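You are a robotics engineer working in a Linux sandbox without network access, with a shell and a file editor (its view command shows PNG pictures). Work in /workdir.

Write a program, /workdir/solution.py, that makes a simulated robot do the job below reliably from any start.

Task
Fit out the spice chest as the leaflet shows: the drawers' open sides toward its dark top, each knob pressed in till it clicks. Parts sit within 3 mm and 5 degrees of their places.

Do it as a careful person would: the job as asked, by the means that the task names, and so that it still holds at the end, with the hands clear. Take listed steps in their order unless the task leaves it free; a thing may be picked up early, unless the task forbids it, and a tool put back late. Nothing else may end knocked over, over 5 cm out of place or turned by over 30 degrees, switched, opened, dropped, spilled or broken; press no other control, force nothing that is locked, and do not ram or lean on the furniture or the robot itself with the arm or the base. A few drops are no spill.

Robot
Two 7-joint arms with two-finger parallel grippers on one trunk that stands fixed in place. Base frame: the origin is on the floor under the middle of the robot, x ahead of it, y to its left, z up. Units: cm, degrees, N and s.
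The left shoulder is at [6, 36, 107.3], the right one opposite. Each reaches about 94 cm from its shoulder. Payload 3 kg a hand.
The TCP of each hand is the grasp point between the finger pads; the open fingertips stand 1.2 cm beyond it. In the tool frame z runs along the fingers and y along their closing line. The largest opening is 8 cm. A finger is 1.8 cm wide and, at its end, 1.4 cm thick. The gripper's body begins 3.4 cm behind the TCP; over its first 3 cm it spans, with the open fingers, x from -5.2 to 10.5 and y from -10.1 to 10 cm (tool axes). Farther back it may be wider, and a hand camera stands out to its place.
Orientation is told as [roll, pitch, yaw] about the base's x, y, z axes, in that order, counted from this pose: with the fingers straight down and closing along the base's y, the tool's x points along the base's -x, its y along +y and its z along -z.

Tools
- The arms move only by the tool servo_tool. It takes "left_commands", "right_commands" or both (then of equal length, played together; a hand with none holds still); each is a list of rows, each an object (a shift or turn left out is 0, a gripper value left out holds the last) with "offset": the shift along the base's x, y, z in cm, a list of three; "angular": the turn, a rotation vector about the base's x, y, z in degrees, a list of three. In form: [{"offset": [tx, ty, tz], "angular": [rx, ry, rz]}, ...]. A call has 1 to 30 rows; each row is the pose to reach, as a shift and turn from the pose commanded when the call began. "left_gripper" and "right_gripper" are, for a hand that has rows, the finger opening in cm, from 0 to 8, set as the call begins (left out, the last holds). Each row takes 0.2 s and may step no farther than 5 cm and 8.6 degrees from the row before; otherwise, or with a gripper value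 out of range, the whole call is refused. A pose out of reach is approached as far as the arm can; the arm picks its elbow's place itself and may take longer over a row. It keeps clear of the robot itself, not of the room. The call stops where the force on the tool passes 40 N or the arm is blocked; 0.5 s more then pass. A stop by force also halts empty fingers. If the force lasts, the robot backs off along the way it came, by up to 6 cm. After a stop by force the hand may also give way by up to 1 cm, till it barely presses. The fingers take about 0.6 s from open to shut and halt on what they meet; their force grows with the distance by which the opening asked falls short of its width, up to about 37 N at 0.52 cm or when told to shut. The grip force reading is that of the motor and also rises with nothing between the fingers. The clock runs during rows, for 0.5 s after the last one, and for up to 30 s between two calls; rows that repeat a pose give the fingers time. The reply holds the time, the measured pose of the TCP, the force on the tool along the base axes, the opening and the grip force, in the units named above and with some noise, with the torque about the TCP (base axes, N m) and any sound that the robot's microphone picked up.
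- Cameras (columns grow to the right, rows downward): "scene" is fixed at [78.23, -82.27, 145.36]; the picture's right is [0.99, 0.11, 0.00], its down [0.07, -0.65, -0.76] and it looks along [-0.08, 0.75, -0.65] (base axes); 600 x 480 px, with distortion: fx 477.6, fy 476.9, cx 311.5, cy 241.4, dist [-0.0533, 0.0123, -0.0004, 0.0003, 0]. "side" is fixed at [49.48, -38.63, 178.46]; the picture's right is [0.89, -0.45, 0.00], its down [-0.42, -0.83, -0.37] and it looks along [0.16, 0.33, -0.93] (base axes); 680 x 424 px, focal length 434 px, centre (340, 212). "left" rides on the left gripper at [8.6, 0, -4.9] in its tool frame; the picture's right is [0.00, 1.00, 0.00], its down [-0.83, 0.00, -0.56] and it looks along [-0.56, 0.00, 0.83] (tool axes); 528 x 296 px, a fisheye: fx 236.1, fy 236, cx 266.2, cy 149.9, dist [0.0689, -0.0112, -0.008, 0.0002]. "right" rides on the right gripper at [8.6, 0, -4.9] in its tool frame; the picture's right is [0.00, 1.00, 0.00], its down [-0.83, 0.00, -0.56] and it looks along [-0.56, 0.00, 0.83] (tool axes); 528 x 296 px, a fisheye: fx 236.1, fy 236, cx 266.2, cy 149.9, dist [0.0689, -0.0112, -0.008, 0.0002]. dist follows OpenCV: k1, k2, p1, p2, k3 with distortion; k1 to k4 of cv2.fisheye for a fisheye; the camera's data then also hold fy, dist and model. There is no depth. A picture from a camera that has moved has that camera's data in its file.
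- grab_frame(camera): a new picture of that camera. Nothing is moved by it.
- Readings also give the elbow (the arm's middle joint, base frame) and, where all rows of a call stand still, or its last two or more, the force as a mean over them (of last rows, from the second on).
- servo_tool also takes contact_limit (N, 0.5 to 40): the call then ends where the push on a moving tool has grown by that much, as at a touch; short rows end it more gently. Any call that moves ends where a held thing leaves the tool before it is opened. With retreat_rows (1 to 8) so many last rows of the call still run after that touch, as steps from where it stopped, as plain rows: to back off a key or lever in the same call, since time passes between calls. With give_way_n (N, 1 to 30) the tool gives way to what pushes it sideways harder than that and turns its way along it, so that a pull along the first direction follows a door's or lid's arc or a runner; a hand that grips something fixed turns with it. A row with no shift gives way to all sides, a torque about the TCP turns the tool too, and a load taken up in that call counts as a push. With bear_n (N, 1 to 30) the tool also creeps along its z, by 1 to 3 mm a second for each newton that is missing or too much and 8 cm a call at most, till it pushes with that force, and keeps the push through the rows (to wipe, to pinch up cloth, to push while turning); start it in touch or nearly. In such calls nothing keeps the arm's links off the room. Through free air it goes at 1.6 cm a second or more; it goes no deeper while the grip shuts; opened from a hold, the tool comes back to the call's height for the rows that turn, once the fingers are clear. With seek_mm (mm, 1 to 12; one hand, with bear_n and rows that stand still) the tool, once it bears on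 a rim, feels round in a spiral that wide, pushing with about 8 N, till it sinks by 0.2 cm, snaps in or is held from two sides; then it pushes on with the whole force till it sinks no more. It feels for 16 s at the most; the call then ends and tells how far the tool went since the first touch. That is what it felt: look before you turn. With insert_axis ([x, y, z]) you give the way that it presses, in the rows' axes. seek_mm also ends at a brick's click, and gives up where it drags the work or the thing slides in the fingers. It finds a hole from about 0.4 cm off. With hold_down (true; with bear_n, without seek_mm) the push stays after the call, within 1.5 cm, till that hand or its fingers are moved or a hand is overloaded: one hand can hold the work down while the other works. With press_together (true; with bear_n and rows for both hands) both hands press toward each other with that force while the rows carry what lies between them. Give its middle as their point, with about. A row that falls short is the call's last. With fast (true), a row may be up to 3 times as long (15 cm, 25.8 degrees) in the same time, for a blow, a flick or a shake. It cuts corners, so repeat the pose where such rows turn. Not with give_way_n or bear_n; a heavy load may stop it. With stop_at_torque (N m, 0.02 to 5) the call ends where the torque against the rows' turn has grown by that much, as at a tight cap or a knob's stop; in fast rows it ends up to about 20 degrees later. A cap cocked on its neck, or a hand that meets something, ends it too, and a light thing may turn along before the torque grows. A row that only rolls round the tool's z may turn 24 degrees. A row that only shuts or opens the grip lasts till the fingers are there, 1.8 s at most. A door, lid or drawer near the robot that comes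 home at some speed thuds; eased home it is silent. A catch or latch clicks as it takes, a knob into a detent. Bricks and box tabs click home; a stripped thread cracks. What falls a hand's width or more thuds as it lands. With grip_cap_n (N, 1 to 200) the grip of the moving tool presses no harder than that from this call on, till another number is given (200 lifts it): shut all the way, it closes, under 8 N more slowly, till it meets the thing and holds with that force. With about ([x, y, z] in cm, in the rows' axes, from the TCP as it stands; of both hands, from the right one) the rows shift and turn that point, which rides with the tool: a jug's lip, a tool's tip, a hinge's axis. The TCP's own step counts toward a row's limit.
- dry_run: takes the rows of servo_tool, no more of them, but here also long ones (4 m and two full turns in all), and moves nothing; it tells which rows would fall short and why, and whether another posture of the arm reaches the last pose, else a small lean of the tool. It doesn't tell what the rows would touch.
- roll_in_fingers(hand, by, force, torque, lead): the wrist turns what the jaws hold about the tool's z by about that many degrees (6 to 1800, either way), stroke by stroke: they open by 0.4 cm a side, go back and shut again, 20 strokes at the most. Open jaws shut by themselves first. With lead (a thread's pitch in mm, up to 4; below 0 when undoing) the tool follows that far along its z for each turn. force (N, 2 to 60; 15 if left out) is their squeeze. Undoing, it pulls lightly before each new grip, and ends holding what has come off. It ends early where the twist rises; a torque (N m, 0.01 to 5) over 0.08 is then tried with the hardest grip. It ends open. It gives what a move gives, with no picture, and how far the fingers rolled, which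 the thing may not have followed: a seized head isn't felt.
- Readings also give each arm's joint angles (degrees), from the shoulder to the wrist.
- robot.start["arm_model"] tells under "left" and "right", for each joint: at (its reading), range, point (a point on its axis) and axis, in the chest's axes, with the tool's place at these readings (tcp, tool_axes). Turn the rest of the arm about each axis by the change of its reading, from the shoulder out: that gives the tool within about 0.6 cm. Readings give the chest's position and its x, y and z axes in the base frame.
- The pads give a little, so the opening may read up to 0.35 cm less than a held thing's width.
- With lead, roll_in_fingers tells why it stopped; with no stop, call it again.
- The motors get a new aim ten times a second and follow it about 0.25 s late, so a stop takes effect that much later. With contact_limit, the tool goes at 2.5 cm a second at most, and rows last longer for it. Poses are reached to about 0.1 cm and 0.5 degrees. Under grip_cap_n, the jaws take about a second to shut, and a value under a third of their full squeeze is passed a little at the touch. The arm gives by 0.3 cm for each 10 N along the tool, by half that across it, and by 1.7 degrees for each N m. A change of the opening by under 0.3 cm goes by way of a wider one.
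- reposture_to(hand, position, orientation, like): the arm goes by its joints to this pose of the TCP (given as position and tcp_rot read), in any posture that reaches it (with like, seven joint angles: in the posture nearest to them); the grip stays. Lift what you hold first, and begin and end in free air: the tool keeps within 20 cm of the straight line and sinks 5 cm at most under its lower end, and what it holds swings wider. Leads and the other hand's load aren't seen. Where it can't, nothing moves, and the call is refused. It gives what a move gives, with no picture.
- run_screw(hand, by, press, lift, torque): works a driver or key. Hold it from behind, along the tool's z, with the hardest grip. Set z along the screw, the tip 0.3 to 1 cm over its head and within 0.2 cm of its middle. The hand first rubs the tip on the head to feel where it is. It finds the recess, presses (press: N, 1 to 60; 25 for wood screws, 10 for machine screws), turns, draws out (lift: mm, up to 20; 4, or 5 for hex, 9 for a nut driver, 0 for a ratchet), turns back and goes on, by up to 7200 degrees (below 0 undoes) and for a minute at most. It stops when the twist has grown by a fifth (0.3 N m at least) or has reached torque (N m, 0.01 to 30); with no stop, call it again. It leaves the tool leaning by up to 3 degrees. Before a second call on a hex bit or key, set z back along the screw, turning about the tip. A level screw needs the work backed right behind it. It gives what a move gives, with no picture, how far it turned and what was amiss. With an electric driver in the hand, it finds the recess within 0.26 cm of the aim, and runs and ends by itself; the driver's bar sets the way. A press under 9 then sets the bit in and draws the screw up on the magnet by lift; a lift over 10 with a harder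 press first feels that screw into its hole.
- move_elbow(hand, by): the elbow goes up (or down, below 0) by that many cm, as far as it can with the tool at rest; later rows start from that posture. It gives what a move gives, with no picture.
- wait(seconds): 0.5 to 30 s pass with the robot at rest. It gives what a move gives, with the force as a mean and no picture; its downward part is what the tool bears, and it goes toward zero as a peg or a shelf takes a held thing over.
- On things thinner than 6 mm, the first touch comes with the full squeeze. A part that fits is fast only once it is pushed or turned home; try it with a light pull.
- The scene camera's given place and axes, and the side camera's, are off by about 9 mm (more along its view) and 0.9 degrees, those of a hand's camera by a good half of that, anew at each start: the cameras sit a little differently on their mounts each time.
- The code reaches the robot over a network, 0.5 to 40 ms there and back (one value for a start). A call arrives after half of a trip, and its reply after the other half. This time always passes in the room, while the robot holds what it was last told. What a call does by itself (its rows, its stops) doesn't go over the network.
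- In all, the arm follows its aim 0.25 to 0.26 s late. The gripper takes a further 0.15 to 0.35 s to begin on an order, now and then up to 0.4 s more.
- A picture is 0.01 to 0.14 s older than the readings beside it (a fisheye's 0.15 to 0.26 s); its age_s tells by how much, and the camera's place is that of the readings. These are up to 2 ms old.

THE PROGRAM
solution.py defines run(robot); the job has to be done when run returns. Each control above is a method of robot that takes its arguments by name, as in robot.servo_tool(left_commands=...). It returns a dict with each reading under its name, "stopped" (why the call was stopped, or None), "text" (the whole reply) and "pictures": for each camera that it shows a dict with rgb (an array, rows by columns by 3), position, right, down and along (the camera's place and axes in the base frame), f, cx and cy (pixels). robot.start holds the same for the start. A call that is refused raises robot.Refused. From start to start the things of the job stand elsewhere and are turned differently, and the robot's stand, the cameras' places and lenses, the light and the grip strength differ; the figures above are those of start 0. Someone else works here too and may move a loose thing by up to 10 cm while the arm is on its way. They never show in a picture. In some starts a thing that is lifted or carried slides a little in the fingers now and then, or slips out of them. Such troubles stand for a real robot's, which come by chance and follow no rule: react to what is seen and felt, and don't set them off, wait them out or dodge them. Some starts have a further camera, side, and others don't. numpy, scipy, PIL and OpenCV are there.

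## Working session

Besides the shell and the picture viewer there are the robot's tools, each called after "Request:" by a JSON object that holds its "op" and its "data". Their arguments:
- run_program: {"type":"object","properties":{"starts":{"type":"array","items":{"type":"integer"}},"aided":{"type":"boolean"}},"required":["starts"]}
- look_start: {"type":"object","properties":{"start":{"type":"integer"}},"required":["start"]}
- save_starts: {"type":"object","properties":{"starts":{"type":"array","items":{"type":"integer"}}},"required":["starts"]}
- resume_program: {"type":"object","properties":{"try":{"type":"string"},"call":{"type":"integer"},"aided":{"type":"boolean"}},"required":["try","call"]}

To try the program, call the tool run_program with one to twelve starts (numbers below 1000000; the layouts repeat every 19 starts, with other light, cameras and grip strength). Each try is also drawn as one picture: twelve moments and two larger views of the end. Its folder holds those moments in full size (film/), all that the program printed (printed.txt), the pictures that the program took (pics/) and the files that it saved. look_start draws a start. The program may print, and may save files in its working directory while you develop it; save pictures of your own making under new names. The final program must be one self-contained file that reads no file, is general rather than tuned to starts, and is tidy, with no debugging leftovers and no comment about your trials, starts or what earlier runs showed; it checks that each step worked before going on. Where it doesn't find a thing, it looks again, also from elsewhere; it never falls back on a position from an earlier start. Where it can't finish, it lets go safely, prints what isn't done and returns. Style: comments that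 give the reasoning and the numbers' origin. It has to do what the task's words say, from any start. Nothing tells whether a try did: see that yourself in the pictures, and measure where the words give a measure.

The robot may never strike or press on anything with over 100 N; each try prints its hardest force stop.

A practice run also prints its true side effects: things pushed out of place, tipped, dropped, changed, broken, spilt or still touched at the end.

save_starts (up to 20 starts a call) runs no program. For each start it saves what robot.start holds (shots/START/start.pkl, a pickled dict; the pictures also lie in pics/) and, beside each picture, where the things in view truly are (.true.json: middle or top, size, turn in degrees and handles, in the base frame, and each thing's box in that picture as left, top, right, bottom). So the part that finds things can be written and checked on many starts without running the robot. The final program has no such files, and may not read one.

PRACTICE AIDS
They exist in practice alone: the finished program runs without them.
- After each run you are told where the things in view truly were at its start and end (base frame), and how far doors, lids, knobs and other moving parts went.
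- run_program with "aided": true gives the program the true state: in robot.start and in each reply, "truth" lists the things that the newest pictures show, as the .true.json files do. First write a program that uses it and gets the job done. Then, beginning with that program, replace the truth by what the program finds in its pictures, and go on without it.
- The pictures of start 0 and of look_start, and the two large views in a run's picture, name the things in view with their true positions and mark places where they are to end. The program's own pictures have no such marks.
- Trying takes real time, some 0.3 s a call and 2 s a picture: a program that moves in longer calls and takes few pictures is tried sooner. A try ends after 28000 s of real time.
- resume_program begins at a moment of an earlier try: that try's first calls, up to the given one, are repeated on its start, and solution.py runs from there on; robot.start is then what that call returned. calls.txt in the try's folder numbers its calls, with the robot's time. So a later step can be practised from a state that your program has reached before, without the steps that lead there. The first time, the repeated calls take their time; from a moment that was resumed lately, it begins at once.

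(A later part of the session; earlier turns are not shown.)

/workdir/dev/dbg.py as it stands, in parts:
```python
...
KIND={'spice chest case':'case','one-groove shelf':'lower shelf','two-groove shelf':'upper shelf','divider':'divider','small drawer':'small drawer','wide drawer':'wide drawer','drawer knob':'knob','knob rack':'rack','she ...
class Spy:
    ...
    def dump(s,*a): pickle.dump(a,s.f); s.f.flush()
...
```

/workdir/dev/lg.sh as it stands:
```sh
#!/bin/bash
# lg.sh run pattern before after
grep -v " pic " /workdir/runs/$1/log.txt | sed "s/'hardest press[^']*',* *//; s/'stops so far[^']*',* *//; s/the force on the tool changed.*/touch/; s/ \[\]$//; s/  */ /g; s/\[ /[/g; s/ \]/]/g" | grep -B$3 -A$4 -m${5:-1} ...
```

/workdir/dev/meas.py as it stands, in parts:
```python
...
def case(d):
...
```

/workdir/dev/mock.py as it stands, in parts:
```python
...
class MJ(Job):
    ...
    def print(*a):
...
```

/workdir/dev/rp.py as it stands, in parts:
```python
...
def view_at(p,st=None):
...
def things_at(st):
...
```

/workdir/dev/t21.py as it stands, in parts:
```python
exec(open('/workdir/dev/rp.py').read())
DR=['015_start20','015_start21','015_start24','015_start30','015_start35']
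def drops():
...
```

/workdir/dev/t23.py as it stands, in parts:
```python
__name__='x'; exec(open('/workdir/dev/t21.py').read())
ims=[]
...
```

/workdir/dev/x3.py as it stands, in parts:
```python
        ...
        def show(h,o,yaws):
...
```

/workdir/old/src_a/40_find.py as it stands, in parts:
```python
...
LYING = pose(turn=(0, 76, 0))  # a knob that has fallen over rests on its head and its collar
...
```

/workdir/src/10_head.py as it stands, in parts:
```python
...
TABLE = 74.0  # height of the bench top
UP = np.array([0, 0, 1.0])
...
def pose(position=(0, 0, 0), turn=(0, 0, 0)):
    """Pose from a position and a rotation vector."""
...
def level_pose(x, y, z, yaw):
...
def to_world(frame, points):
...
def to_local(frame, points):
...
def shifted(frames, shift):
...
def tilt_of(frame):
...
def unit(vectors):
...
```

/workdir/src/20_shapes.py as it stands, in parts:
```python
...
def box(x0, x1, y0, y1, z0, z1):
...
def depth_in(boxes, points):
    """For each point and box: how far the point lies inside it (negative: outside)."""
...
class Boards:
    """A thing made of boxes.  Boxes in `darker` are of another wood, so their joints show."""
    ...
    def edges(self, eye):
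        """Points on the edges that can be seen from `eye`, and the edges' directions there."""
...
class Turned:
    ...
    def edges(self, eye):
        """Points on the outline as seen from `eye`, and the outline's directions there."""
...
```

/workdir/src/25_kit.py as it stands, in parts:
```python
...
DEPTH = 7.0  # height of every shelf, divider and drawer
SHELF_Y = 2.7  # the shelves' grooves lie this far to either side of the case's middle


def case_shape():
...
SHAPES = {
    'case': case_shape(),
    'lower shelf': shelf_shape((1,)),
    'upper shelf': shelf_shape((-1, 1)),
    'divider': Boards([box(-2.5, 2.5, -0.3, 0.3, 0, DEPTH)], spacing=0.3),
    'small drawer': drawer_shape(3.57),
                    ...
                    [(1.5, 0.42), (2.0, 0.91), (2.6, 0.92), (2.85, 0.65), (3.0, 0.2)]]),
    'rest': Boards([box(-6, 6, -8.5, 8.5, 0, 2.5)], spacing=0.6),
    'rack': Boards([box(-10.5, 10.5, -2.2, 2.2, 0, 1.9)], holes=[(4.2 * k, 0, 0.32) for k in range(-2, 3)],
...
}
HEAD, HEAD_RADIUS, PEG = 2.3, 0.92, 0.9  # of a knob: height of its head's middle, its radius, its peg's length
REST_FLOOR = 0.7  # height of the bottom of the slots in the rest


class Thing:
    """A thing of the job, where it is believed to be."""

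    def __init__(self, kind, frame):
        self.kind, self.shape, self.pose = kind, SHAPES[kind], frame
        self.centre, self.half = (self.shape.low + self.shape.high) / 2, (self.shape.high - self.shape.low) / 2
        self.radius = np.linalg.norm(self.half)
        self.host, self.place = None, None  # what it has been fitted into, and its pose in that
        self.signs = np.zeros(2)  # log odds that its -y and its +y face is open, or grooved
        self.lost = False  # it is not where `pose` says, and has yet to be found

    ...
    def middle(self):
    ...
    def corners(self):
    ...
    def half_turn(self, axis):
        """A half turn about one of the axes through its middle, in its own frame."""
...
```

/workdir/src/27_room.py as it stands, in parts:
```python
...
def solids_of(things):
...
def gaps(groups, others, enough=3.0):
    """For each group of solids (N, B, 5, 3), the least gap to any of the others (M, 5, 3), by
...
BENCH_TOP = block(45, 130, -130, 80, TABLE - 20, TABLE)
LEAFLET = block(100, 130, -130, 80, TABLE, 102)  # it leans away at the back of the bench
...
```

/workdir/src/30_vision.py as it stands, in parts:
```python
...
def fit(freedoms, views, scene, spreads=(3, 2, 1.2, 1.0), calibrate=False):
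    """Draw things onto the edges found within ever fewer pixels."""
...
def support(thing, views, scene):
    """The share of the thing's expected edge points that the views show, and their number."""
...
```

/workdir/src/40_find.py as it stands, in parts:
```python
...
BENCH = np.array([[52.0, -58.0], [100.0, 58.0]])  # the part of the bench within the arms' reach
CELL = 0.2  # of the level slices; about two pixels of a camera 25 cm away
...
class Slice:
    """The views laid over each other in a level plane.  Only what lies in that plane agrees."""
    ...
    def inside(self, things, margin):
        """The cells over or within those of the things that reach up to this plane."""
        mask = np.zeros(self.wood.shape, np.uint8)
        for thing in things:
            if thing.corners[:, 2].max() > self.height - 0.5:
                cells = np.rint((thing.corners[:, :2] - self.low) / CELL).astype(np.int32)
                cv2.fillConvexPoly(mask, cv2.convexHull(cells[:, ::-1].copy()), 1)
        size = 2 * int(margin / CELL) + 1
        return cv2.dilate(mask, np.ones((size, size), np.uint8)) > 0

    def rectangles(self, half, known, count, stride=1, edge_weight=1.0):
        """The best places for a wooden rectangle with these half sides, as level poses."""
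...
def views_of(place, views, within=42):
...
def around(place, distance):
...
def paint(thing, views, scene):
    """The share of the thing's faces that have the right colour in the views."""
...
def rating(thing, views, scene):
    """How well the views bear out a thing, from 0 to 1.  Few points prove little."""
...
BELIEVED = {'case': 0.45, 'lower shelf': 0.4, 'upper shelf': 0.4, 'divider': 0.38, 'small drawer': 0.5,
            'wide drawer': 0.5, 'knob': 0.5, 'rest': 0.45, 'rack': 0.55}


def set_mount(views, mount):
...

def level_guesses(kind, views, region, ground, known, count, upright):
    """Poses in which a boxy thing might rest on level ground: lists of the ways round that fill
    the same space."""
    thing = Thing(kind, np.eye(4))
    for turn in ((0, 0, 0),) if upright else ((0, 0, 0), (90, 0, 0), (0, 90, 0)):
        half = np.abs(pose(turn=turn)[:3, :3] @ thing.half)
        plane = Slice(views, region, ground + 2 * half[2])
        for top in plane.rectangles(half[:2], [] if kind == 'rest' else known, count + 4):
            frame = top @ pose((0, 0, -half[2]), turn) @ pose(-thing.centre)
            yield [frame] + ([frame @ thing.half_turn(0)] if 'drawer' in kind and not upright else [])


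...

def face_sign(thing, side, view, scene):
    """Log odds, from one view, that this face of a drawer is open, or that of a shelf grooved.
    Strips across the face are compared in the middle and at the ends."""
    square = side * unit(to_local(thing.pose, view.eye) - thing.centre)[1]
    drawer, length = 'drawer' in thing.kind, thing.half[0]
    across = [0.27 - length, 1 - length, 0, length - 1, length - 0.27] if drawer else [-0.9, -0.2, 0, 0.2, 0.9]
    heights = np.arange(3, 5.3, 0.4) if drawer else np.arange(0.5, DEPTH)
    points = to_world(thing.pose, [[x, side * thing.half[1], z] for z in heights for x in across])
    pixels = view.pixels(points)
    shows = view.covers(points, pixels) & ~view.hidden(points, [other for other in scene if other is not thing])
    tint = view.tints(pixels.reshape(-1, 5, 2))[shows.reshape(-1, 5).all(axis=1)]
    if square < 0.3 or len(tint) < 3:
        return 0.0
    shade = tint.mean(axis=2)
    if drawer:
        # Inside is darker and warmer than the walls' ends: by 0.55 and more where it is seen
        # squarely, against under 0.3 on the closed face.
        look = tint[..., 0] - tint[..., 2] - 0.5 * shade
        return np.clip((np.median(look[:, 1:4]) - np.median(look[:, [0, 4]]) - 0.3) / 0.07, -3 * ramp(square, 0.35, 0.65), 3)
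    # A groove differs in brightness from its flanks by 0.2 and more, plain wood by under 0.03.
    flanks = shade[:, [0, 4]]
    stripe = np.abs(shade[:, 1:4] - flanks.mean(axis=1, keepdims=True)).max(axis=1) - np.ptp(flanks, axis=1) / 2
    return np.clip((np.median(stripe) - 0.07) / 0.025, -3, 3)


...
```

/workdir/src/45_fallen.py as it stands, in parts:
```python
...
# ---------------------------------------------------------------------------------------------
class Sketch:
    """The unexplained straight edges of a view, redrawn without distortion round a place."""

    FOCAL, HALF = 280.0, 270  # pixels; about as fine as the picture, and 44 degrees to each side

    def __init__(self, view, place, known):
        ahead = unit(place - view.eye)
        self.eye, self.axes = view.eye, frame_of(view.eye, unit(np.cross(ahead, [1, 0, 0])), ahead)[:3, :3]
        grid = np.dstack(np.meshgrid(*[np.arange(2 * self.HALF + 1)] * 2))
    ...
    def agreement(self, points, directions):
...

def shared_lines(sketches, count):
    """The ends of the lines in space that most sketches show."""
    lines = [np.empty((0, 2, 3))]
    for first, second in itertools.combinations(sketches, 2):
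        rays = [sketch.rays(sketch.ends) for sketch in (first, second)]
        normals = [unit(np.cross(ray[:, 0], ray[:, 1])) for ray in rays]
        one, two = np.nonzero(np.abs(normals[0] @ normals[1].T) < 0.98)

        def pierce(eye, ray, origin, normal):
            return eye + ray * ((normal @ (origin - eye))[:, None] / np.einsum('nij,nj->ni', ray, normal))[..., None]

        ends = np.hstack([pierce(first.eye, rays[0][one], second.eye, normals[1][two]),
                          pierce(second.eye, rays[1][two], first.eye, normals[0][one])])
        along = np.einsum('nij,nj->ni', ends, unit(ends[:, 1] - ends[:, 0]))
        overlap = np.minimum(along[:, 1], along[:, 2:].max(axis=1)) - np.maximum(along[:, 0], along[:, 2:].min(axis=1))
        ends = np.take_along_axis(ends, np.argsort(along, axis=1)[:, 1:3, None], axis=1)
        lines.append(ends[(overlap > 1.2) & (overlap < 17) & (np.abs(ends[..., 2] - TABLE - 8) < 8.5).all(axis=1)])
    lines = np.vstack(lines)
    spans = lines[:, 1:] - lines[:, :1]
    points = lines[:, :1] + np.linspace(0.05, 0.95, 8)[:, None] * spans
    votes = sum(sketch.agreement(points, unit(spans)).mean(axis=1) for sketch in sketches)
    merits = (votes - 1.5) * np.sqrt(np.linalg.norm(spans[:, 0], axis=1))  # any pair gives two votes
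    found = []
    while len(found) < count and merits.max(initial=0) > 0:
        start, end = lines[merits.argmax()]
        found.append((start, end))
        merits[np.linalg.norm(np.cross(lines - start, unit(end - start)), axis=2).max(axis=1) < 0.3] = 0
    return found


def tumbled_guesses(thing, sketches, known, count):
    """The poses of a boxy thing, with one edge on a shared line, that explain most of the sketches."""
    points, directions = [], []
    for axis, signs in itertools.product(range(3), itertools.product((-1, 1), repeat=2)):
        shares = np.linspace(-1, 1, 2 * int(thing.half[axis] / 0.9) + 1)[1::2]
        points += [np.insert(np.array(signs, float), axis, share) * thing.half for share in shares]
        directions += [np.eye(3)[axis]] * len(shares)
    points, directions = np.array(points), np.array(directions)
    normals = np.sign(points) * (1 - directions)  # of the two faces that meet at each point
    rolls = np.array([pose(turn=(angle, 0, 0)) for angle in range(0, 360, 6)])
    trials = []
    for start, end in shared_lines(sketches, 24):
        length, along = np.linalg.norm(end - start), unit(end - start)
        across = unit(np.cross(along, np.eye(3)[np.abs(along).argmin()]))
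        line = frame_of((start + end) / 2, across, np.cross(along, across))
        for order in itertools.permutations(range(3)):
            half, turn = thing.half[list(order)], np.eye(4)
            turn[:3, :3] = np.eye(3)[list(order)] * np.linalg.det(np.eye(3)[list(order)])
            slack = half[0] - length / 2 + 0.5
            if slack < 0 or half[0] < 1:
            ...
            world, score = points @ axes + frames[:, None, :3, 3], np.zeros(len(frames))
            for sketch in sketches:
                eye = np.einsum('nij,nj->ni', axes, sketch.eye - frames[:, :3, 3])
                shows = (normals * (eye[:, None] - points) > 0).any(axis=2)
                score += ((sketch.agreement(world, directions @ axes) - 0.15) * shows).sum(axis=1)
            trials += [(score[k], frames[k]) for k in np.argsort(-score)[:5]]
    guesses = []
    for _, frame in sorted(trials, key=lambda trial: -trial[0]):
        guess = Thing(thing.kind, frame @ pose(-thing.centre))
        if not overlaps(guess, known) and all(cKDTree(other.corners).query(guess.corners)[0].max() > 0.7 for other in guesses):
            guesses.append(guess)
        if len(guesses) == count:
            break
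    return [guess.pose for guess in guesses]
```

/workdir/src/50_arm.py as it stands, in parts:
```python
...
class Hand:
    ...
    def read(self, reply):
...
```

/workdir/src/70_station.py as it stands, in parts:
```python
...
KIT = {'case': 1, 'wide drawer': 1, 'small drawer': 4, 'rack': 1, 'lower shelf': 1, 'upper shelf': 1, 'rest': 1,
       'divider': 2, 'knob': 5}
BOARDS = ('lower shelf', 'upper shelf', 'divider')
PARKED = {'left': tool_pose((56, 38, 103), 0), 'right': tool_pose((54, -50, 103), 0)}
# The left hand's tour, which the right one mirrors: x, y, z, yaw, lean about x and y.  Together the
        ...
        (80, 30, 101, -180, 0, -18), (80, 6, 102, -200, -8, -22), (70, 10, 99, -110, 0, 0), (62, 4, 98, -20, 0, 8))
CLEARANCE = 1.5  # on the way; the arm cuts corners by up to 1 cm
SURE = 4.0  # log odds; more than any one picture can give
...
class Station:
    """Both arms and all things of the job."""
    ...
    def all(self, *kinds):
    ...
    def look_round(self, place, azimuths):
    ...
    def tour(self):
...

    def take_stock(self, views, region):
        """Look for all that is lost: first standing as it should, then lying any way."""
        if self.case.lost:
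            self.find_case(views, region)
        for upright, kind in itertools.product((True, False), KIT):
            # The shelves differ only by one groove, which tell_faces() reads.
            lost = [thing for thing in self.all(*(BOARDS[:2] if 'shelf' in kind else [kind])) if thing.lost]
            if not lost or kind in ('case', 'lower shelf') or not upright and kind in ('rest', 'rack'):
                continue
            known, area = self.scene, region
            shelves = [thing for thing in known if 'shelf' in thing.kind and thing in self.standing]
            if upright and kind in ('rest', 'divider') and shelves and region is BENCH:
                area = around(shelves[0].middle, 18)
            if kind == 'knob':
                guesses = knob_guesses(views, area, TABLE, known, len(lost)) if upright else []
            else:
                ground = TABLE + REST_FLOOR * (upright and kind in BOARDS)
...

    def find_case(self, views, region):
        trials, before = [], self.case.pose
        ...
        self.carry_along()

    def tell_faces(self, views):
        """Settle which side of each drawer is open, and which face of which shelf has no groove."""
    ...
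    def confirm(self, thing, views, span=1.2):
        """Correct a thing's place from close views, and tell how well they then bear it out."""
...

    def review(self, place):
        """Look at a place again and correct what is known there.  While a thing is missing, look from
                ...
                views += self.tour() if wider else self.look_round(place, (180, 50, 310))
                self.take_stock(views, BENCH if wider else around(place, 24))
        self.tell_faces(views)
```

```bash
cd /workdir; python3 - <<'EOF'
import re
def sub(f,a,b,n=1):
    s=open(f).read(); assert s.count(a)>=1,(f,a); open(f,'w').write(s.replace(a,b) if n==0 else s.replace(a,b,n))
sub('src/25_kit.py',"""    'rest': Boards([box(-6, 6, -8.5, 8.5, 0, 2.5)], spacing=0.6),""",
"""    'rest': Boards([box(-6, 6, -8.5, 8.5, 0, REST_FLOOR)]
                   + [box(-6, 6, side * y0, side * y1, 0, 2.5) for side in (-1, 1) for y0, y1 in ((0.5, 5.5), (6.5, 8.5))],
                   spacing=0.6),""")
sub('src/25_kit.py',"""REST_FLOOR = 0.7  # height of the bottom of the slots in the rest
""","")
sub('src/25_kit.py',"""SHELF_Y = 2.7  # the shelves' grooves lie this far to either side of the case's middle
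""","""SHELF_Y = 2.7  # the shelves' grooves lie this far to either side of the case's middle
REST_FLOOR = 0.7  # height of the bottom of the three slots in the rest
""")
s=open('src/40_find.py').read()
a=s.index('def level_guesses'); b=s.index('def face_sign')
s=s[:a]+'''def upright_guesses(kind, views, region, known, count):
    """Poses in which a boxy thing might stand as it was laid out.  Like all guesses, each is a list of
    the ways round that fill the same space."""
    shape, ground = SHAPES[kind], TABLE + REST_FLOOR * (kind in BOARDS)
    plane = Slice(views, region, ground + shape.high[2])
    return [[shifted(top, -shape.high[2] * UP)]
            for top in plane.rectangles(shape.high[:2], [] if kind == 'rest' else known, count + 4)]


def knob_guesses(views, region, known, count, anywhere):
    """Poses in which a knob might stand or lie on the bench, or else lean any way on anything."""
    heights = np.arange(HEAD_RADIUS, 11, 0.7) if anywhere else (HEAD_RADIUS, HEAD)
    planes = [Slice(views, region, TABLE + height) for height in heights]
    blobs = np.array([(cv2.GaussianBlur(plane.dark, (0, 0), 0.4 / CELL) - 0.7 * cv2.GaussianBlur(plane.dark, (0, 0), 1.6 / CELL))
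                      * (~plane.inside(known, 0.5) & (plane.seen > 0.3)) for plane in planes])
    peaks = np.argwhere((blobs == ndimage.maximum_filter(blobs, (1 + 2 * anywhere, 9, 9))) & (blobs > 0.1))
    guesses = []
    for level, *cell in sorted(map(tuple, peaks), key=lambda peak: -blobs[peak])[:2 * count + 10]:
        tips = (0, 38, LYING, 115) if anywhere else (0,) if level else (LYING,)
        guesses.append([level_pose(*planes[level].grid[tuple(cell)], yaw) @ pose(turn=(0, tip, 0)) @ pose((0, 0, -HEAD))
                        for tip in tips for yaw in range(0, 360 if tip else 1, 30)])
    return guesses


def rated(kind, guesses, views, known, freedom):
    """Fit the best way round of each guess.  Returns pairs of a rating and a thing."""
    results = []
    for frames in guesses:
        things = [Thing(kind, frame) for frame in frames]
        near = views_of(things[0].middle, views)
        if len(things) > 1:
            things = sorted(things, key=lambda thing: -paint(thing, near, known))[:3 if kind == 'knob' else 1]
        for thing in things:
            fit([freedom(thing, 0.7)], near, known, (2.5, 2, 1.2, 1.0))
            results.append((rating(thing, near, known), thing))
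    return results


def overlaps(thing, others):
    """Whether a thing would be in the same place as another, or in the bench or the leaflet."""
    return gaps(solids_of([thing])[None], np.concatenate([solids_of(others), BENCH_TOP, LEAFLET])).min() < -0.45


'''+s[b:]
open('src/40_find.py','w').write(s)
sub('src/25_kit.py',"""

class Thing:""","""LYING = 76  # degrees from upright, for a knob that lies on its head and its collar
BOARDS = ('lower shelf', 'upper shelf', 'divider')


class Thing:""")
sub('src/25_kit.py',"""peg's length
LYING""","""peg's length
LYING""")
sub('src/70_station.py',"""BOARDS = ('lower shelf', 'upper shelf', 'divider')
""","")
sub('src/40_find.py',"""        for thing in things:
            if thing.corners[:, 2].max() > self.height - 0.5:
                cells = np.rint((thing.corners[:, :2] - self.low) / CELL).astype(np.int32)
                cv2.fillConvexPoly(mask, cv2.convexHull(cells[:, ::-1].copy()), 1)
""","""        for thing in things:
            if thing.corners[:, 2].max() > self.height - below:
                cells = np.rint((thing.corners[:, :2] - self.low) / CELL).astype(np.int32)
                cv2.fillConvexPoly(mask, cv2.convexHull(cells[:, ::-1].copy()), 1)
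""".replace('below','0.5'))
s=open('src/70_station.py').read()
a=s.index('    def take_stock'); b=s.index('    def find_case')
s=s[:a]+'''    def take_stock(self, views, region, places=()):
        """Look for all that is lost: as it was laid out in the region, and fallen round the places."""
        if self.case.lost:
            self.find_case(views, region)
        for kind in KIT:
            # The shelves differ only by one groove, which tell_faces() reads.
            lost = [thing for thing in self.all(*(BOARDS[:2] if 'shelf' in kind else [kind])) if thing.lost]
            if not lost or kind in ('case', 'lower shelf'):
                continue
            known, area = self.scene, region
            shelves = [thing for thing in known if 'shelf' in thing.kind and thing in self.standing]
            if kind in ('rest', 'divider') and shelves and region is BENCH:
                area = around(shelves[0].middle, 18)
            guesses = (knob_guesses(views, area, known, len(lost), False) if kind == 'knob'
                       else upright_guesses(kind, views, area, known, len(lost)))
            options = rated(kind, guesses, views, known, sliding)
            for place in places if kind not in ('rest', 'rack') else ():
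                if sum(merit > CERTAIN and not overlaps(thing, known) for merit, thing in options) < len(lost):
                    guesses = (knob_guesses(views, around(place, 24), known, len(lost), True) if kind == 'knob'
                               else fallen_guesses(kind, views, place, known, 6 + 4 * len(lost)))
                    # With twice the freedom a fit always gains a little.
                    options += [(merit - 0.05, thing) for merit, thing in rated(kind, guesses, views, known, tumbling)]
            for merit, found in sorted(options, key=lambda option: -option[0]):
                if lost and merit > BELIEVED[kind] and not overlaps(found, self.scene):
                    thing = min(lost, key=lambda thing: np.linalg.norm(thing.middle - found.middle))
                    thing.pose, thing.lost, thing.signs = found.pose, False, np.zeros(2)
                    lost.remove(thing)

'''+s[b:]
open('src/70_station.py','w').write(s)
sub('src/40_find.py',"""'rest': 0.45, 'rack': 0.55}
""","""'rest': 0.45, 'rack': 0.55}
CERTAIN = 0.8  # no need to look further
""")
sub('src/45_fallen.py','''def tumbled_guesses(thing, sketches, known, count):
    """The poses of a boxy thing, with one edge on a shared line, that explain most of the sketches."""
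    points, directions = [], []''','''def fallen_guesses(kind, views, place, known, count):
    """The poses of a boxy thing, with one edge on a shared line, that explain most of the sketches."""
    place = np.r_[place[:2], TABLE + 4]
    views = [view for view in views_of(place, views) if view.pose[:3, 2] @ unit(place - view.eye) > 0.7]
    thing, sketches = Thing(kind, np.eye(4)), [Sketch(view, place, known) for view in views[:7]]
    points, directions = [], []''')
sub('src/45_fallen.py',"""        guess = Thing(thing.kind, frame""","""        guess = Thing(kind, frame""")
sub('src/45_fallen.py',"""    return [guess.pose for guess in guesses]""","""    return [[guess.pose] + [guess.pose @ thing.half_turn(0)] * ('drawer' in kind) for guess in guesses]""")
sub('src/45_fallen.py',"""(np.abs(ends[..., 2] - TABLE - 8) < 8.5).all(axis=1)])""","""(depth_in(ABOVE_BENCH, ends.mean(axis=1))[:, 0] > 0)])""")
sub('src/45_fallen.py',"""class Sketch:""","""ABOVE_BENCH = box(BENCH[0, 0], 96, *BENCH[:, 1], TABLE - 0.5, TABLE + 17)[None]  # short of the leaflet's drawings


class Sketch:""")
sub('src/45_fallen.py',"shared_lines(sketches, 24)","shared_lines(sketches, 30)")
sub('src/45_fallen.py',"    votes = sum(sketch.agreement(points, unit(spans)).mean(axis=1) for sketch in sketches)","    votes = sum((sketch.agreement(points, unit(spans)).mean(axis=1) for sketch in sketches), np.zeros(len(lines)))")
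sub('src/70_station.py',"""                self.take_stock(views, BENCH if wider else around(place, 24))""","""                self.take_stock(views, *((BENCH, QUARTERS) if wider else (around(place, 24), [place])))""")
sub('src/70_station.py',"""CLEARANCE = 1.5""","""QUARTERS = [np.array([x, y]) for x in (66, 84) for y in (-32, 0, 32)]  # middles of the bench's parts
CLEARANCE = 1.5""")
EOF
cat > dev/t22.py <<'EOF'
__name__='x'; exec(open('/workdir/dev/t21.py').read())
def wire(im,v,c,t,size,half,col):
    z=unit(c-v.eye); x=unit(np.cross(z,UP+[1e-3,0,0])); y=np.cross(z,x); D=np.linalg.norm(c-v.eye)
    p,_=t.shape.edges(to_local(t.pose,v.eye)); p=to_world(t.pose,p)-v.eye
    q=np.c_[p@x,p@y]/(p@z)[:,None]*D/half*size/2+size/2-.5
    for a in q: cv2.circle(im,tuple(np.round(a*16).astype(int)),12,col,-1,cv2.LINE_AA,4)
K=int(sys.argv[1]); ims=[]; found={}; S=[]
for name,d,ps in drops():
    if DR.index('015_start'+name[:2])%2!=K: continue
    th=things_at(ps[0]['state']); t=th[d['drop']]; F=found.setdefault(name[:2],[])
    j=Station.__new__(Station); j.things=[x for x in th if not x.lost]+F+[t]; j.case=th[0]; j.hands=[]
    views=[view_at(p) for p in ps]; t0=time.process_time()
    j.take_stock(views,around(d['place'],24),[d['place']])
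    tr=[u for p in ps for u in p['truth'] if KIND.get(u['name'])==t.kind]
    if not t.lost:
        x=t; u=min(tr,key=lambda u:np.linalg.norm(u['centre']-x.middle)); e=np.linalg.norm(u['centre']-x.middle)
        if e>.2 or t.kind=='knob': print(name,t.kind[:7],f'{time.process_time()-t0:.1f}s',round(float(rating(t,views,j.scene)),2),'err',np.round(e,2),'tilt',round(tilt_of(x.pose)),u.get('tilt'),'low',round(x.corners[:,2].min()-TABLE,2),flush=True)
        F.append(x); S.append((name,j.scene,t,ps[0]['state']['front'],ps[0]['state']['walls']))
    else: print(name,t.kind,'none')
pickle.dump([(n,[(x.kind,x.pose) for x in sc],sc.index(t),f,w) for n,sc,t,f,w in S],open(f'/workdir/dev/drops{K}.pkl','wb'))
EOF
python3 dev/t22.py 0 > tmp/o0 2>&1 & python3 dev/t22.py 1 > tmp/o1 2>&1; wait; cat tmp/o0 tmp/o1; sed -n 50,60p src/25_kit.py
```

```text
20.0 upper s 8.8s 0.32 err 29.85 tilt 61 64 low 0.56
20.1 wide drawer none
20.3 knob 13.0s 0.56 err 1.01 tilt 76 180 low -0.53
20.6 knob 4.8s 0.88 err 0.13 tilt 76 76 low -0.53
24.3 knob 17.9s 0.84 err 0.04 tilt 74 76 low 0.08
24.6 knob none
24.7 divider none
35.3 knob 5.2s 0.93 err 0.02 tilt 0 0 low 0.0
35.5 knob 4.1s 0.81 err 0.11 tilt 76 76 low -0.53
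21.1 wide drawer none
21.3 knob 15.6s 0.9 err 0.09 tilt 1 0 low 2.5
21.6 knob 3.4s 0.85 err 0.09 tilt 76 76 low -0.53
30.0 divider none
30.2 knob 3.9s 0.91 err 0.13 tilt 76 76 low -0.53
30.5 divider none
HEAD, HEAD_RADIUS, PEG = 2.3, 0.92, 0.9  # of a knob: height of its head's middle, its radius, its peg's length
LYING = 76  # degrees from upright, for a knob that lies on its head and its collar
BOARDS = ('lower shelf', 'upper shelf', 'divider')


class Thing:
    """A thing of the job, where it is believed to be."""

    def __init__(self, kind, frame):
        self.kind, self.shape, self.pose = kind, SHAPES[kind], frame
        self.centre, self.half = (self.shape.low + self.shape.high) / 2, (self.shape.high - self.shape.low) / 2
```

```bash
cd /workdir; cat > dev/t25.py <<'EOF'
__name__='x'; exec(open('/workdir/dev/t21.py').read())
for name,d,ps in drops():
    if name not in sys.argv[1:]: continue
    th=things_at(ps[0]['state']); t=th[d['drop']]; known=[x for x in th if not x.lost]; views=[view_at(p) for p in ps]
    tr={tuple(u['centre']):u for p in ps for u in p['truth'] if KIND.get(u['name'])==t.kind}
    print(name,d['place'],[(u['centre'],u.get('tilt')) for u in tr.values()],[round(v.pose[:3,2]@unit(np.r_[d['place'][:2],78]-v.eye),2) for v in views],[round(np.linalg.norm(v.eye-np.r_[d['place'][:2],78])) for v in views])
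    G=knob_guesses(views,around(d['place'],24),known,1,True) if t.kind=='knob' else fallen_guesses(t.kind,views,d['place'],known,10)
    for m,x in sorted(rated(t.kind,G,views,known,tumbling),key=lambda r:-r[0])[:4]: print('  ',round(m,2),x.middle,round(tilt_of(x.pose)),[(k.kind,gaps(solids_of([x])[None],solids_of([k]))) for k in known if overlaps(x,[k])][:2])
EOF
python3 dev/t25.py 30.0 20.0 20.1 24.7 24.6
```

```text
20.0 [79.095 22.085 77.515] [([81.7, 20.8, 78.0], 64)] [np.float64(1.0), np.float64(1.0), np.float64(1.0), np.float64(1.0), np.float64(1.0)] [31, 31, 31, 31, 31]
   0.53 [81.702 20.746 78.05 ] 64 [('lower shelf', array([-0.456]))]
   0.53 [81.701 20.745 78.049] 116 [('lower shelf', array([-0.456]))]
   0.48 [52.551 20.731 77.937] 61 []
   0.08 [58.415 21.287 78.287] 133 []
20.1 [73.576 -5.261 77.426] [([77.5, -2.1, 80.6], 90)] [np.float64(1.0), np.float64(1.0), np.float64(1.0), np.float64(1.0), np.float64(1.0)] [30, 30, 30, 25, 31]
   0.53 [77.526 -2.088 80.417] 90 []
   0.52 [77.532 -2.091 80.405] 90 []
   0.51 [77.53  -2.107 80.448] 90 []
   0.39 [77.442 -2.042 80.576] 92 []
24.6 [65.182  2.805 75.549] [([81.0, 34.9, 75.5], 0), ([69.3, 2.9, 75.4], 76), ([77.6, 12.6, 75.4], 76), ([66.9, 39.8, 75.5], 0), ([58.4, 22.3, 75.5], 0)] [np.float64(1.0), np.float64(1.0), np.float64(1.0), np.float64(1.0), np.float64(1.0)] [31, 31, 31, 31, 31]
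   0.7 [77.475 12.635 75.207] 41 []
   0.65 [77.835 13.16  74.891] 27 [('case', array([3.])), ('small drawer', array([3.]))]
   0.59 [58.436 22.155 76.588] 36 [('knob', array([-1.311]))]
   0.54 [77.861 13.71  74.532] 30 [('case', array([3.])), ('small drawer', array([3.]))]
24.7 [74.42  25.965 77.504] [([77.2, 24.9, 78.0], 63), ([76.4, 14.0, 74.3], 90)] [np.float64(1.0), np.float64(1.0), np.float64(1.0), np.float64(1.0), np.float64(1.0)] [31, 31, 31, 31, 31]
   0.93 [76.4   14.016 74.412] 90 []
   0.92 [76.403 14.002 74.399] 90 []
   0.92 [76.402 13.999 74.394] 90 []
   0.9 [76.394 13.991 74.395] 90 []
30.0 [75.02 20.19 77.5 ] [([78.2, 31.0, 78.2], 0), ([69.2, 15.7, 74.3], 90)] [np.float64(1.0), np.float64(1.0), np.float64(1.0), np.float64(1.0), np.float64(1.0)] [32, 32, 32, 32, 32]
   0.9 [69.239 15.637 74.427] 88 [('knob', array([-0.67]))]
   0.88 [69.251 15.587 74.473] 91 [('knob', array([-0.682]))]
   0.87 [69.246 15.58  74.49 ] 89 [('knob', array([-0.649]))]
   0.87 [69.241 15.575 74.493] 89 [('knob', array([-0.641]))]
```

```bash
cd /workdir; cat > dev/ed.py <<'EOF'
def sub(f,a,b,n=1):
    f='/workdir/src/'+[x for x in __import__('os').listdir('/workdir/src') if x.startswith(f)][0]
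    s=open(f).read(); assert s.count(a)>=1,(f,a); open(f,'w').write(s.replace(a,b) if n==0 else s.replace(a,b,n))
def cut(f,a,b,new):
    f='/workdir/src/'+[x for x in __import__('os').listdir('/workdir/src') if x.startswith(f)][0]
    s=open(f).read(); i=s.index(a); j=s.index(b,i+1) if b else len(s); open(f,'w').write(s[:i]+new+s[j:])
EOF
python3 - <<'EOF'
exec(open('/workdir/dev/ed.py').read())
sub('40',"""        tips = (0, 38, LYING, 115) if anywhere else (0,) if level else (LYING,)
        guesses.append([level_pose(*planes[level].grid[tuple(cell)], yaw) @ pose(turn=(0, tip, 0)) @ pose((0, 0, -HEAD))
                        for tip in tips for yaw in range(0, 360 if tip else 1, 30)])
""","""        tips = (0, 38, LYING, 115, 180) if anywhere else (0,) if level else (LYING, 180)
        guesses.append([level_pose(*planes[level].grid[tuple(cell)], yaw) @ pose(turn=(0, tip, 0)) @ pose((0, 0, -HEAD))
                        for tip in tips for yaw in range(0, 360 if tip % 180 else 1, 30)])
""")
sub('40',"[:3 if kind == 'knob' else 1]","[:4 if kind == 'knob' else 1]")
sub('40',"max(axis=0)).min() < -0.45","",1) if 0 else None
sub('40',".min() < -0.45",".min() < -0.5")
sub('45',"""ABOVE_BENCH = box(BENCH[0, 0], 96, *BENCH[:, 1], TABLE - 0.5, TABLE + 17)[None]  # short of the leaflet's drawings


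""","")
sub('45','def shared_lines(sketches, count):\n    """The ends of the lines in space that most sketches show."""','def shared_lines(sketches, space, count):\n    """The ends of the lines, within a box, that most sketches show."""')
sub('45',"depth_in(ABOVE_BENCH,","depth_in(space[None],")
sub('45',"def fallen_guesses(kind, views, place, known, count):","def fallen_guesses(kind, views, place, front, known, count):")
sub('45',"""    for start, end in shared_lines(sketches, 30):""","""    space = box(front + 0.8, 96, *BENCH[:, 1], TABLE - 0.5, TABLE + 17)  # clear of the bench's edge and the leaflet
    for start, end in shared_lines(sketches, space, 30):""")
sub('70',"fallen_guesses(kind, views, place, known,","fallen_guesses(kind, views, place, self.front, known,")
sub('70',"""                if lost and merit > BELIEVED[kind] and""","""                if lost and merit > BELIEVED[kind] - 0.08 * bool(places) and""")
cut('70',"    def review(",None,'''    def check_round(self, place, views):
        """Correct the things round a place, and note those that the views do not bear out."""
        for thing in self.standing:
            if not thing.lost and np.linalg.norm(thing.middle[:2] - place[:2]) < 24:
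                merit = self.confirm(thing, views)
                thing.lost = merit < 0.85 * BELIEVED[thing.kind] and support(thing, views, self.scene)[1] > 30

    def review(self, place):
        """Look at a place again and correct what is known there.  While a thing is missing, look from
        more sides, and at last over the whole bench."""
        views = self.look_round(place, (120, 240))
        self.check_round(place, views)
        if any(thing.lost for thing in self.things):
            views += self.look_round(place, (180, 50, 310))
            self.check_round(place, views)
            self.take_stock(views, around(place, 24), [place])
        if any(thing.lost for thing in self.things):
            views += self.tour()
            self.take_stock(views, BENCH, QUARTERS)
        self.tell_faces(views)
''')
EOF
python3 - <<'EOF'
s=open('/workdir/dev/t22.py').read()
s=s.replace("j.case=th[0]; j.hands=[]","j.case=th[0]; j.hands=[]; j.front=ps[0]['state']['front']")
s=s.replace("    j.take_stock(","    j.check_round(d['place'],views); L=[x for x in j.things if x.lost and x is not t]\n    if L: print(name,'also lost',[x.kind for x in L])\n    j.take_stock(")
s=s.replace("    if not t.lost:","    for x in L:\n        U=[u for p in ps for u in p['truth'] if KIND.get(u['name'])==x.kind]; print('    ',x.kind,'lost' if x.lost else min(np.linalg.norm(u['centre']-x.middle) for u in U).round(2))\n    if not t.lost:")
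s=s.replace("if e>.2 or t.kind=='knob'","if e>.2")
open('/workdir/dev/t22.py','w').write(s)
EOF
python3 dev/t22.py 0 > tmp/o0 2>&1 & python3 dev/t22.py 1 > tmp/o1 2>&1; wait; cat tmp/o0 tmp/o1
```

```text
20.3 knob 12.6s 0.81 err 0.22 tilt 180 180 low 0.22
24.6 knob none
35.5 also lost ['wide drawer']
     wide drawer 0.11
35.7 also lost ['knob']
     knob 1.04
21.1 wide drawer none
30.0 also lost ['knob']
     knob 0.13
30.2 also lost ['knob']
     knob 0.13
30.3 also lost ['knob']
     knob 0.19
30.5 also lost ['knob']
     knob 0.11
```

```bash
cd /workdir; cat dev/mock.py dev/mock.sh; W=170 dev/lg.sh 014_start0 "snap" 4 12 1; W=200 dev/lg.sh 014_start4 "left the tool" 5 2 1;  W=200 dev/lg.sh 014_start14 "left the tool" 4 1 1; W=200 dev/lg.sh 014_start7 "left the tool" 4 1 1; W=200 dev/lg.sh 014_start0 "left the tool" 4 1 1
```

```text
exec(open('/workdir/dev/lib.py').read())
Ls=pickle.load(open('/workdir/dev/layouts.pkl','rb'))
def short(t): return ''.join(w[0] for w in t.kind.split())
class Mock:
    class Refused(Exception): pass
    def __init__(s,k):
        st=pickle.load(open(f'/workdir/shots/{k%19}/start.pkl','rb')); s.T={h:tool_of(st,h) for h in('left','right')}; s.o={'left':8.,'right':8.}; s.t=0; s.w=0; s.n=0; s.start=s.reply(); s.notes=[]
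    def reply(s):
        r={'text':'','stopped':None,'time':s.t}
        for h in s.T:
            r[h+'_position']=s.T[h][:3,3].copy(); r[h+'_tcp_rot']=Rotation.from_matrix((s.T[h]@DOWNWARD)[:3,:3]).as_euler('xyz',degrees=True); r[h+'_force']=[0,0,0]; r[h+'_opening']=s.o[h]
        return r
    def wait(s,seconds): s.t+=seconds; return s.reply()
    def servo_tool(s,**k):
        s.n+=1
        for h in s.T:
            if h+'_commands' in k:
                T0=s.T[h]; prev=T0
                if h+'_gripper' in k: s.o[h]=k[h+'_gripper'] or s.w; s.w=0
                for r in k[h+'_commands']:
                    T=pose(T0[:3,3]+r['offset'],r['angular']); T[:3,:3]=T[:3,:3]@T0[:3,:3]; s.t+=.2
                    assert np.linalg.norm(T[:3,3]-prev[:3,3])<5 and np.linalg.norm(turn_between(prev,T))<8.6
                    if stretch(h,T)>71.9: s.notes.append(f'stretch{stretch(h,T):.1f}')
                    if abs(posture(h,T)[1])>162: s.notes.append(f'roll{posture(h,T)[1]:.0f}')
                    prev=T
                s.T[h]=T; s.t+=.5
        return s.reply()
def layout(k):
    th=truth_things([Ls[k%19]])
    if not any(t.kind=='rest' for t in th):
        u=[t for t in th if t.kind=='upper shelf'][0]; th.append(Thing('rest',shifted(u.pose,-.7*UP)))
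    if k>=19:   # perturbed copies
        rng=np.random.default_rng(k)
        for t in th:
            if t.kind in('case','knob') or 'drawer' in t.kind:
                for _ in range(30):
                    p=t.pose; t.pose=shifted(p@level_pose(0,0,0,rng.uniform(-180,180) if t.kind!='case' else rng.choice([0,0,90,-90,180])+rng.uniform(-30,30)),np.r_[rng.uniform(-6,6,2),0])
                    if gaps(solids(t.bounds,t.pose)[None],np.concatenate([solids(o.bounds,o.pose) for o in th if o is not t]))[0]>1.5 and t.corners[:,0].min()>53.5 and min(np.linalg.norm(t.middle-SHOULDER[s]) for s in SHOULDER)<93.5 and (t.kind!='case' or t.middle[0]<84): break
                    t.pose=p
    return th
class MJ(Job):
    def survey(s):
        for t in layout(s.k):
            m=[x for x in s.all(t.kind) if x.lost][0]; m.pose,m.lost=t.pose,False
        for h in s.hands: s.park(h)
        s.front,left=pickle.load(open('/workdir/dev/edges.pkl','rb'))[s.k%19]; s.walls=np.concatenate([LEAFLET, block(45, 130, left - 0.5, 90, TABLE, 200)])
    def confirm(s,*a): return 1
    def gauge(s,*a): return 1
    def review(s,p): pass
    def grasp(s,plan):
        h=plan.hand
        if h.held is not plan.thing:
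            T=plan.thing.pose@plan.pick; sk=np.linalg.norm(turn_between(plan.pick,plan.grip)); ln=posture(h.side,T)[2]
            s.out.append(f'{h.side[0].upper()}{short(plan.thing)}'+(f'{ln:.0f}°' if ln>1 else '')+(f'sk{sk:.0f}' if sk>1 else '')+('x' if plan.width>7 else '')+(f'({plan.cost:.1f})' if plan.cost>3 else ''))
            so=h.set_opening
            def f(o):
                if o==0: s.robot.w=plan.width
                return so(o)
            h.set_opening=f
            try: Job.grasp(s,plan)
            finally: del h.set_opening
    def put_down(s,h,g): s.out.append(f'>[{g[0,3]:.0f},{g[1,3]:.0f}]'); Job.put_down(s,h,g)
    def slide(s,b,r,sh):
        ok=Job.slide(s,b,r,sh)
        if ok: s.out.append(f'~{b.kind}[{sh[0]:.0f},{sh[1]:.0f}]')
        return ok
    def watch(s,*a):
        w=Job.watch(s,*a)
        if not w: s.out.append('nw')
        return w
Hand.look=lambda s:s.read(s.robot.wait(.6))
if __name__=='__main__':
  for k in eval(sys.argv[1]):
    r=Mock(k); j=MJ(r); j.k=k; j.robot=r; j.out=[]; t0=time.time()
    import builtins; seen=[]
    def print(*a):
        j.out.append('!'+str(a[0])); seen.append(1)
        if len(seen)>3: raise KeyboardInterrupt
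    try: j.work()
    except KeyboardInterrupt: pass
    builtins.print(k,'OK' if all(t.host for t in j.all(*STEPS)) else 'FAIL',f'cpu{time.time()-t0:.0f} t{r.t:.0f} n{r.n}',' '.join(j.out),sorted(set(r.notes))[::3] or '',flush=True)
#!/bin/bash
cd /workdir; (python3 dev/mock.py "list($1)[::2]" > tmp/m0.txt 2>&1 & python3 dev/mock.py "list($1)[1::2]" > tmp/m1.txt 2>&1; wait); cat tmp/m0.txt tmp/m1.txt | sort -s -n -k1,1
<< gauge right True = 0.81 hold [0.13 0.02 0.12 0.01 -0. -0.] case [0.01 0.08] -0.3 in case [0. -5.25 8.9]
#453 705.0 r n1 [73.57 -9.61 84.82] [0. -0.1 4.8] F [0.4 0.3 0.3] o 1.78 
#455 708.8 r n11 {'t_limit': 2.5} [73.63 -9.63 83.75] [0. -0.1 4.8] F [-0.1 0.1 -0.3] o 1.78 
<< enter right 0.90 0 = True 
#456 710.7 r n6 {'t_limit': 8} [73.6 -9.63 83.63] [0.2 -0.1 4.8] F [-0.3 0.2 -0.8] o 1.78 ['heard: snap', "stopped in row 6 (right hand): touch
<< lower right True = True 
#457 711.8 r n1 {'gripper': 3.3} [73.6 -9.63 83.63] [0.2 -0.1 4.8] F [-0.2 -0.2 0.] o 3.27 
#458 713.1 r n4 [73.63 -9.66 86.59] [0.2 -0.1 4.8] F [-0.3 -0.5 -0.7] o 3.27 
#459 714.3 r n1 {'gripper': 0.0} [73.63 -9.66 86.57] [0.1 -0.1 4.8] F [-0.4 -0.7 0.1] o 0.0 
#460 715.0 r n1 [73.53 -9.66 87.36] [0.2 -0.1 4.8] F [-0.5 -0.2 -0.3] o 0.0 
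#461 716.9 r n7 {'t_limit': 6} [73.53 -9.55 85.31] [0.2 -0.1 4.8] F [-0.9 0. 0.2] o 0.0 
#462 719.3 r n11 {'t_limit': 8} [73.47 -9.59 84.94] [0.1 0. 4.8] F [0.6 0.8 1.2] o 0.0 ["stopped in row 9 (right hand): touch
#463 720.0 r n1 [73.54 -9.61 88.9] [0.1 0. 4.8] F [-0.3 -0.5 -1.6] o 0.0 
<< press right knob@[73.5 -9.6 82.2] = 0.06 
>> advance knob
>> grasp left knob@[77.6 6. 75.5] cost 0.4 w 1.8 at [77.56 6. 76.75] [-0. -0. -98.]
#464 723.3 r n11 [44.86 -38.04 103.99] [0.3 -0.2 0.1] F [-0.1 0.6 -1.] o 0.0 
#264 441.9 r n7 {'t_limit': 5} [79.18 -41.26 80.3] [0.1 -0.2 92.3] F [0.3 -0.4 0.3] o 6.05 
<< confirm small drawer@[79.2 -40.4 77.4] = 0.62 moved [-0.01 -0.01] -0.3
#267 444.8 r n1 {'gripper': 0.0} [79.15 -41.22 80.31] [0.1 0.2 92.3] F [-0.7 -0.1 0.5] o 4.46 
#268 446.3 r n5 [79.09 -41.24 82.81] [0.1 0.2 92.3] F [0.1 0.2 -0.8] o 4.46 
>> insert right [-3.95 0. 0.58]
#269 448.4 r n12 [74.29 -29.4 90.23] [-0.2 0.1 92.7] F [-1.4 3. -0.4] o 0.0 ['stopped in row 8 (right hand): the held thing left the tool; the commanded pose is now the measured one']
!! MISHAP insert the small drawer slipped out of the fingers [74.26 -28.52 77.41]
>> review [74.26 -28.52 77.41]
#320 504.3 r n1 {'gripper': 0.0} [77.15 -29.25 80.61] [-0.1 -0.1 59.9] F [0.4 -0.5 0.6] o 4.49 
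#321 505.8 r n5 [77.08 -29.3 83.1] [0. -0.1 59.8] F [0.1 -0.4 -1.3] o 4.49 
>> insert right [3.95 5.4 0.58]
#322 509.2 l n13 [44.91 38.04 104.05] [-0.2 0.2 0.] F [-0.4 -0.1 0.3] o 0.03 
#323 511.7 r n11 [65.72 -11.82 92.14] [-0.2 -0.2 86.9] F [-1.2 2.3 0.9] o 0.0 ['heard: thud', 'stopped in row 10 (right hand): the held thing left the tool; the commanded pose is now the measured one'
!! MISHAP insert the small drawer slipped out of the fingers [65.73 -11.81 77.42]
```

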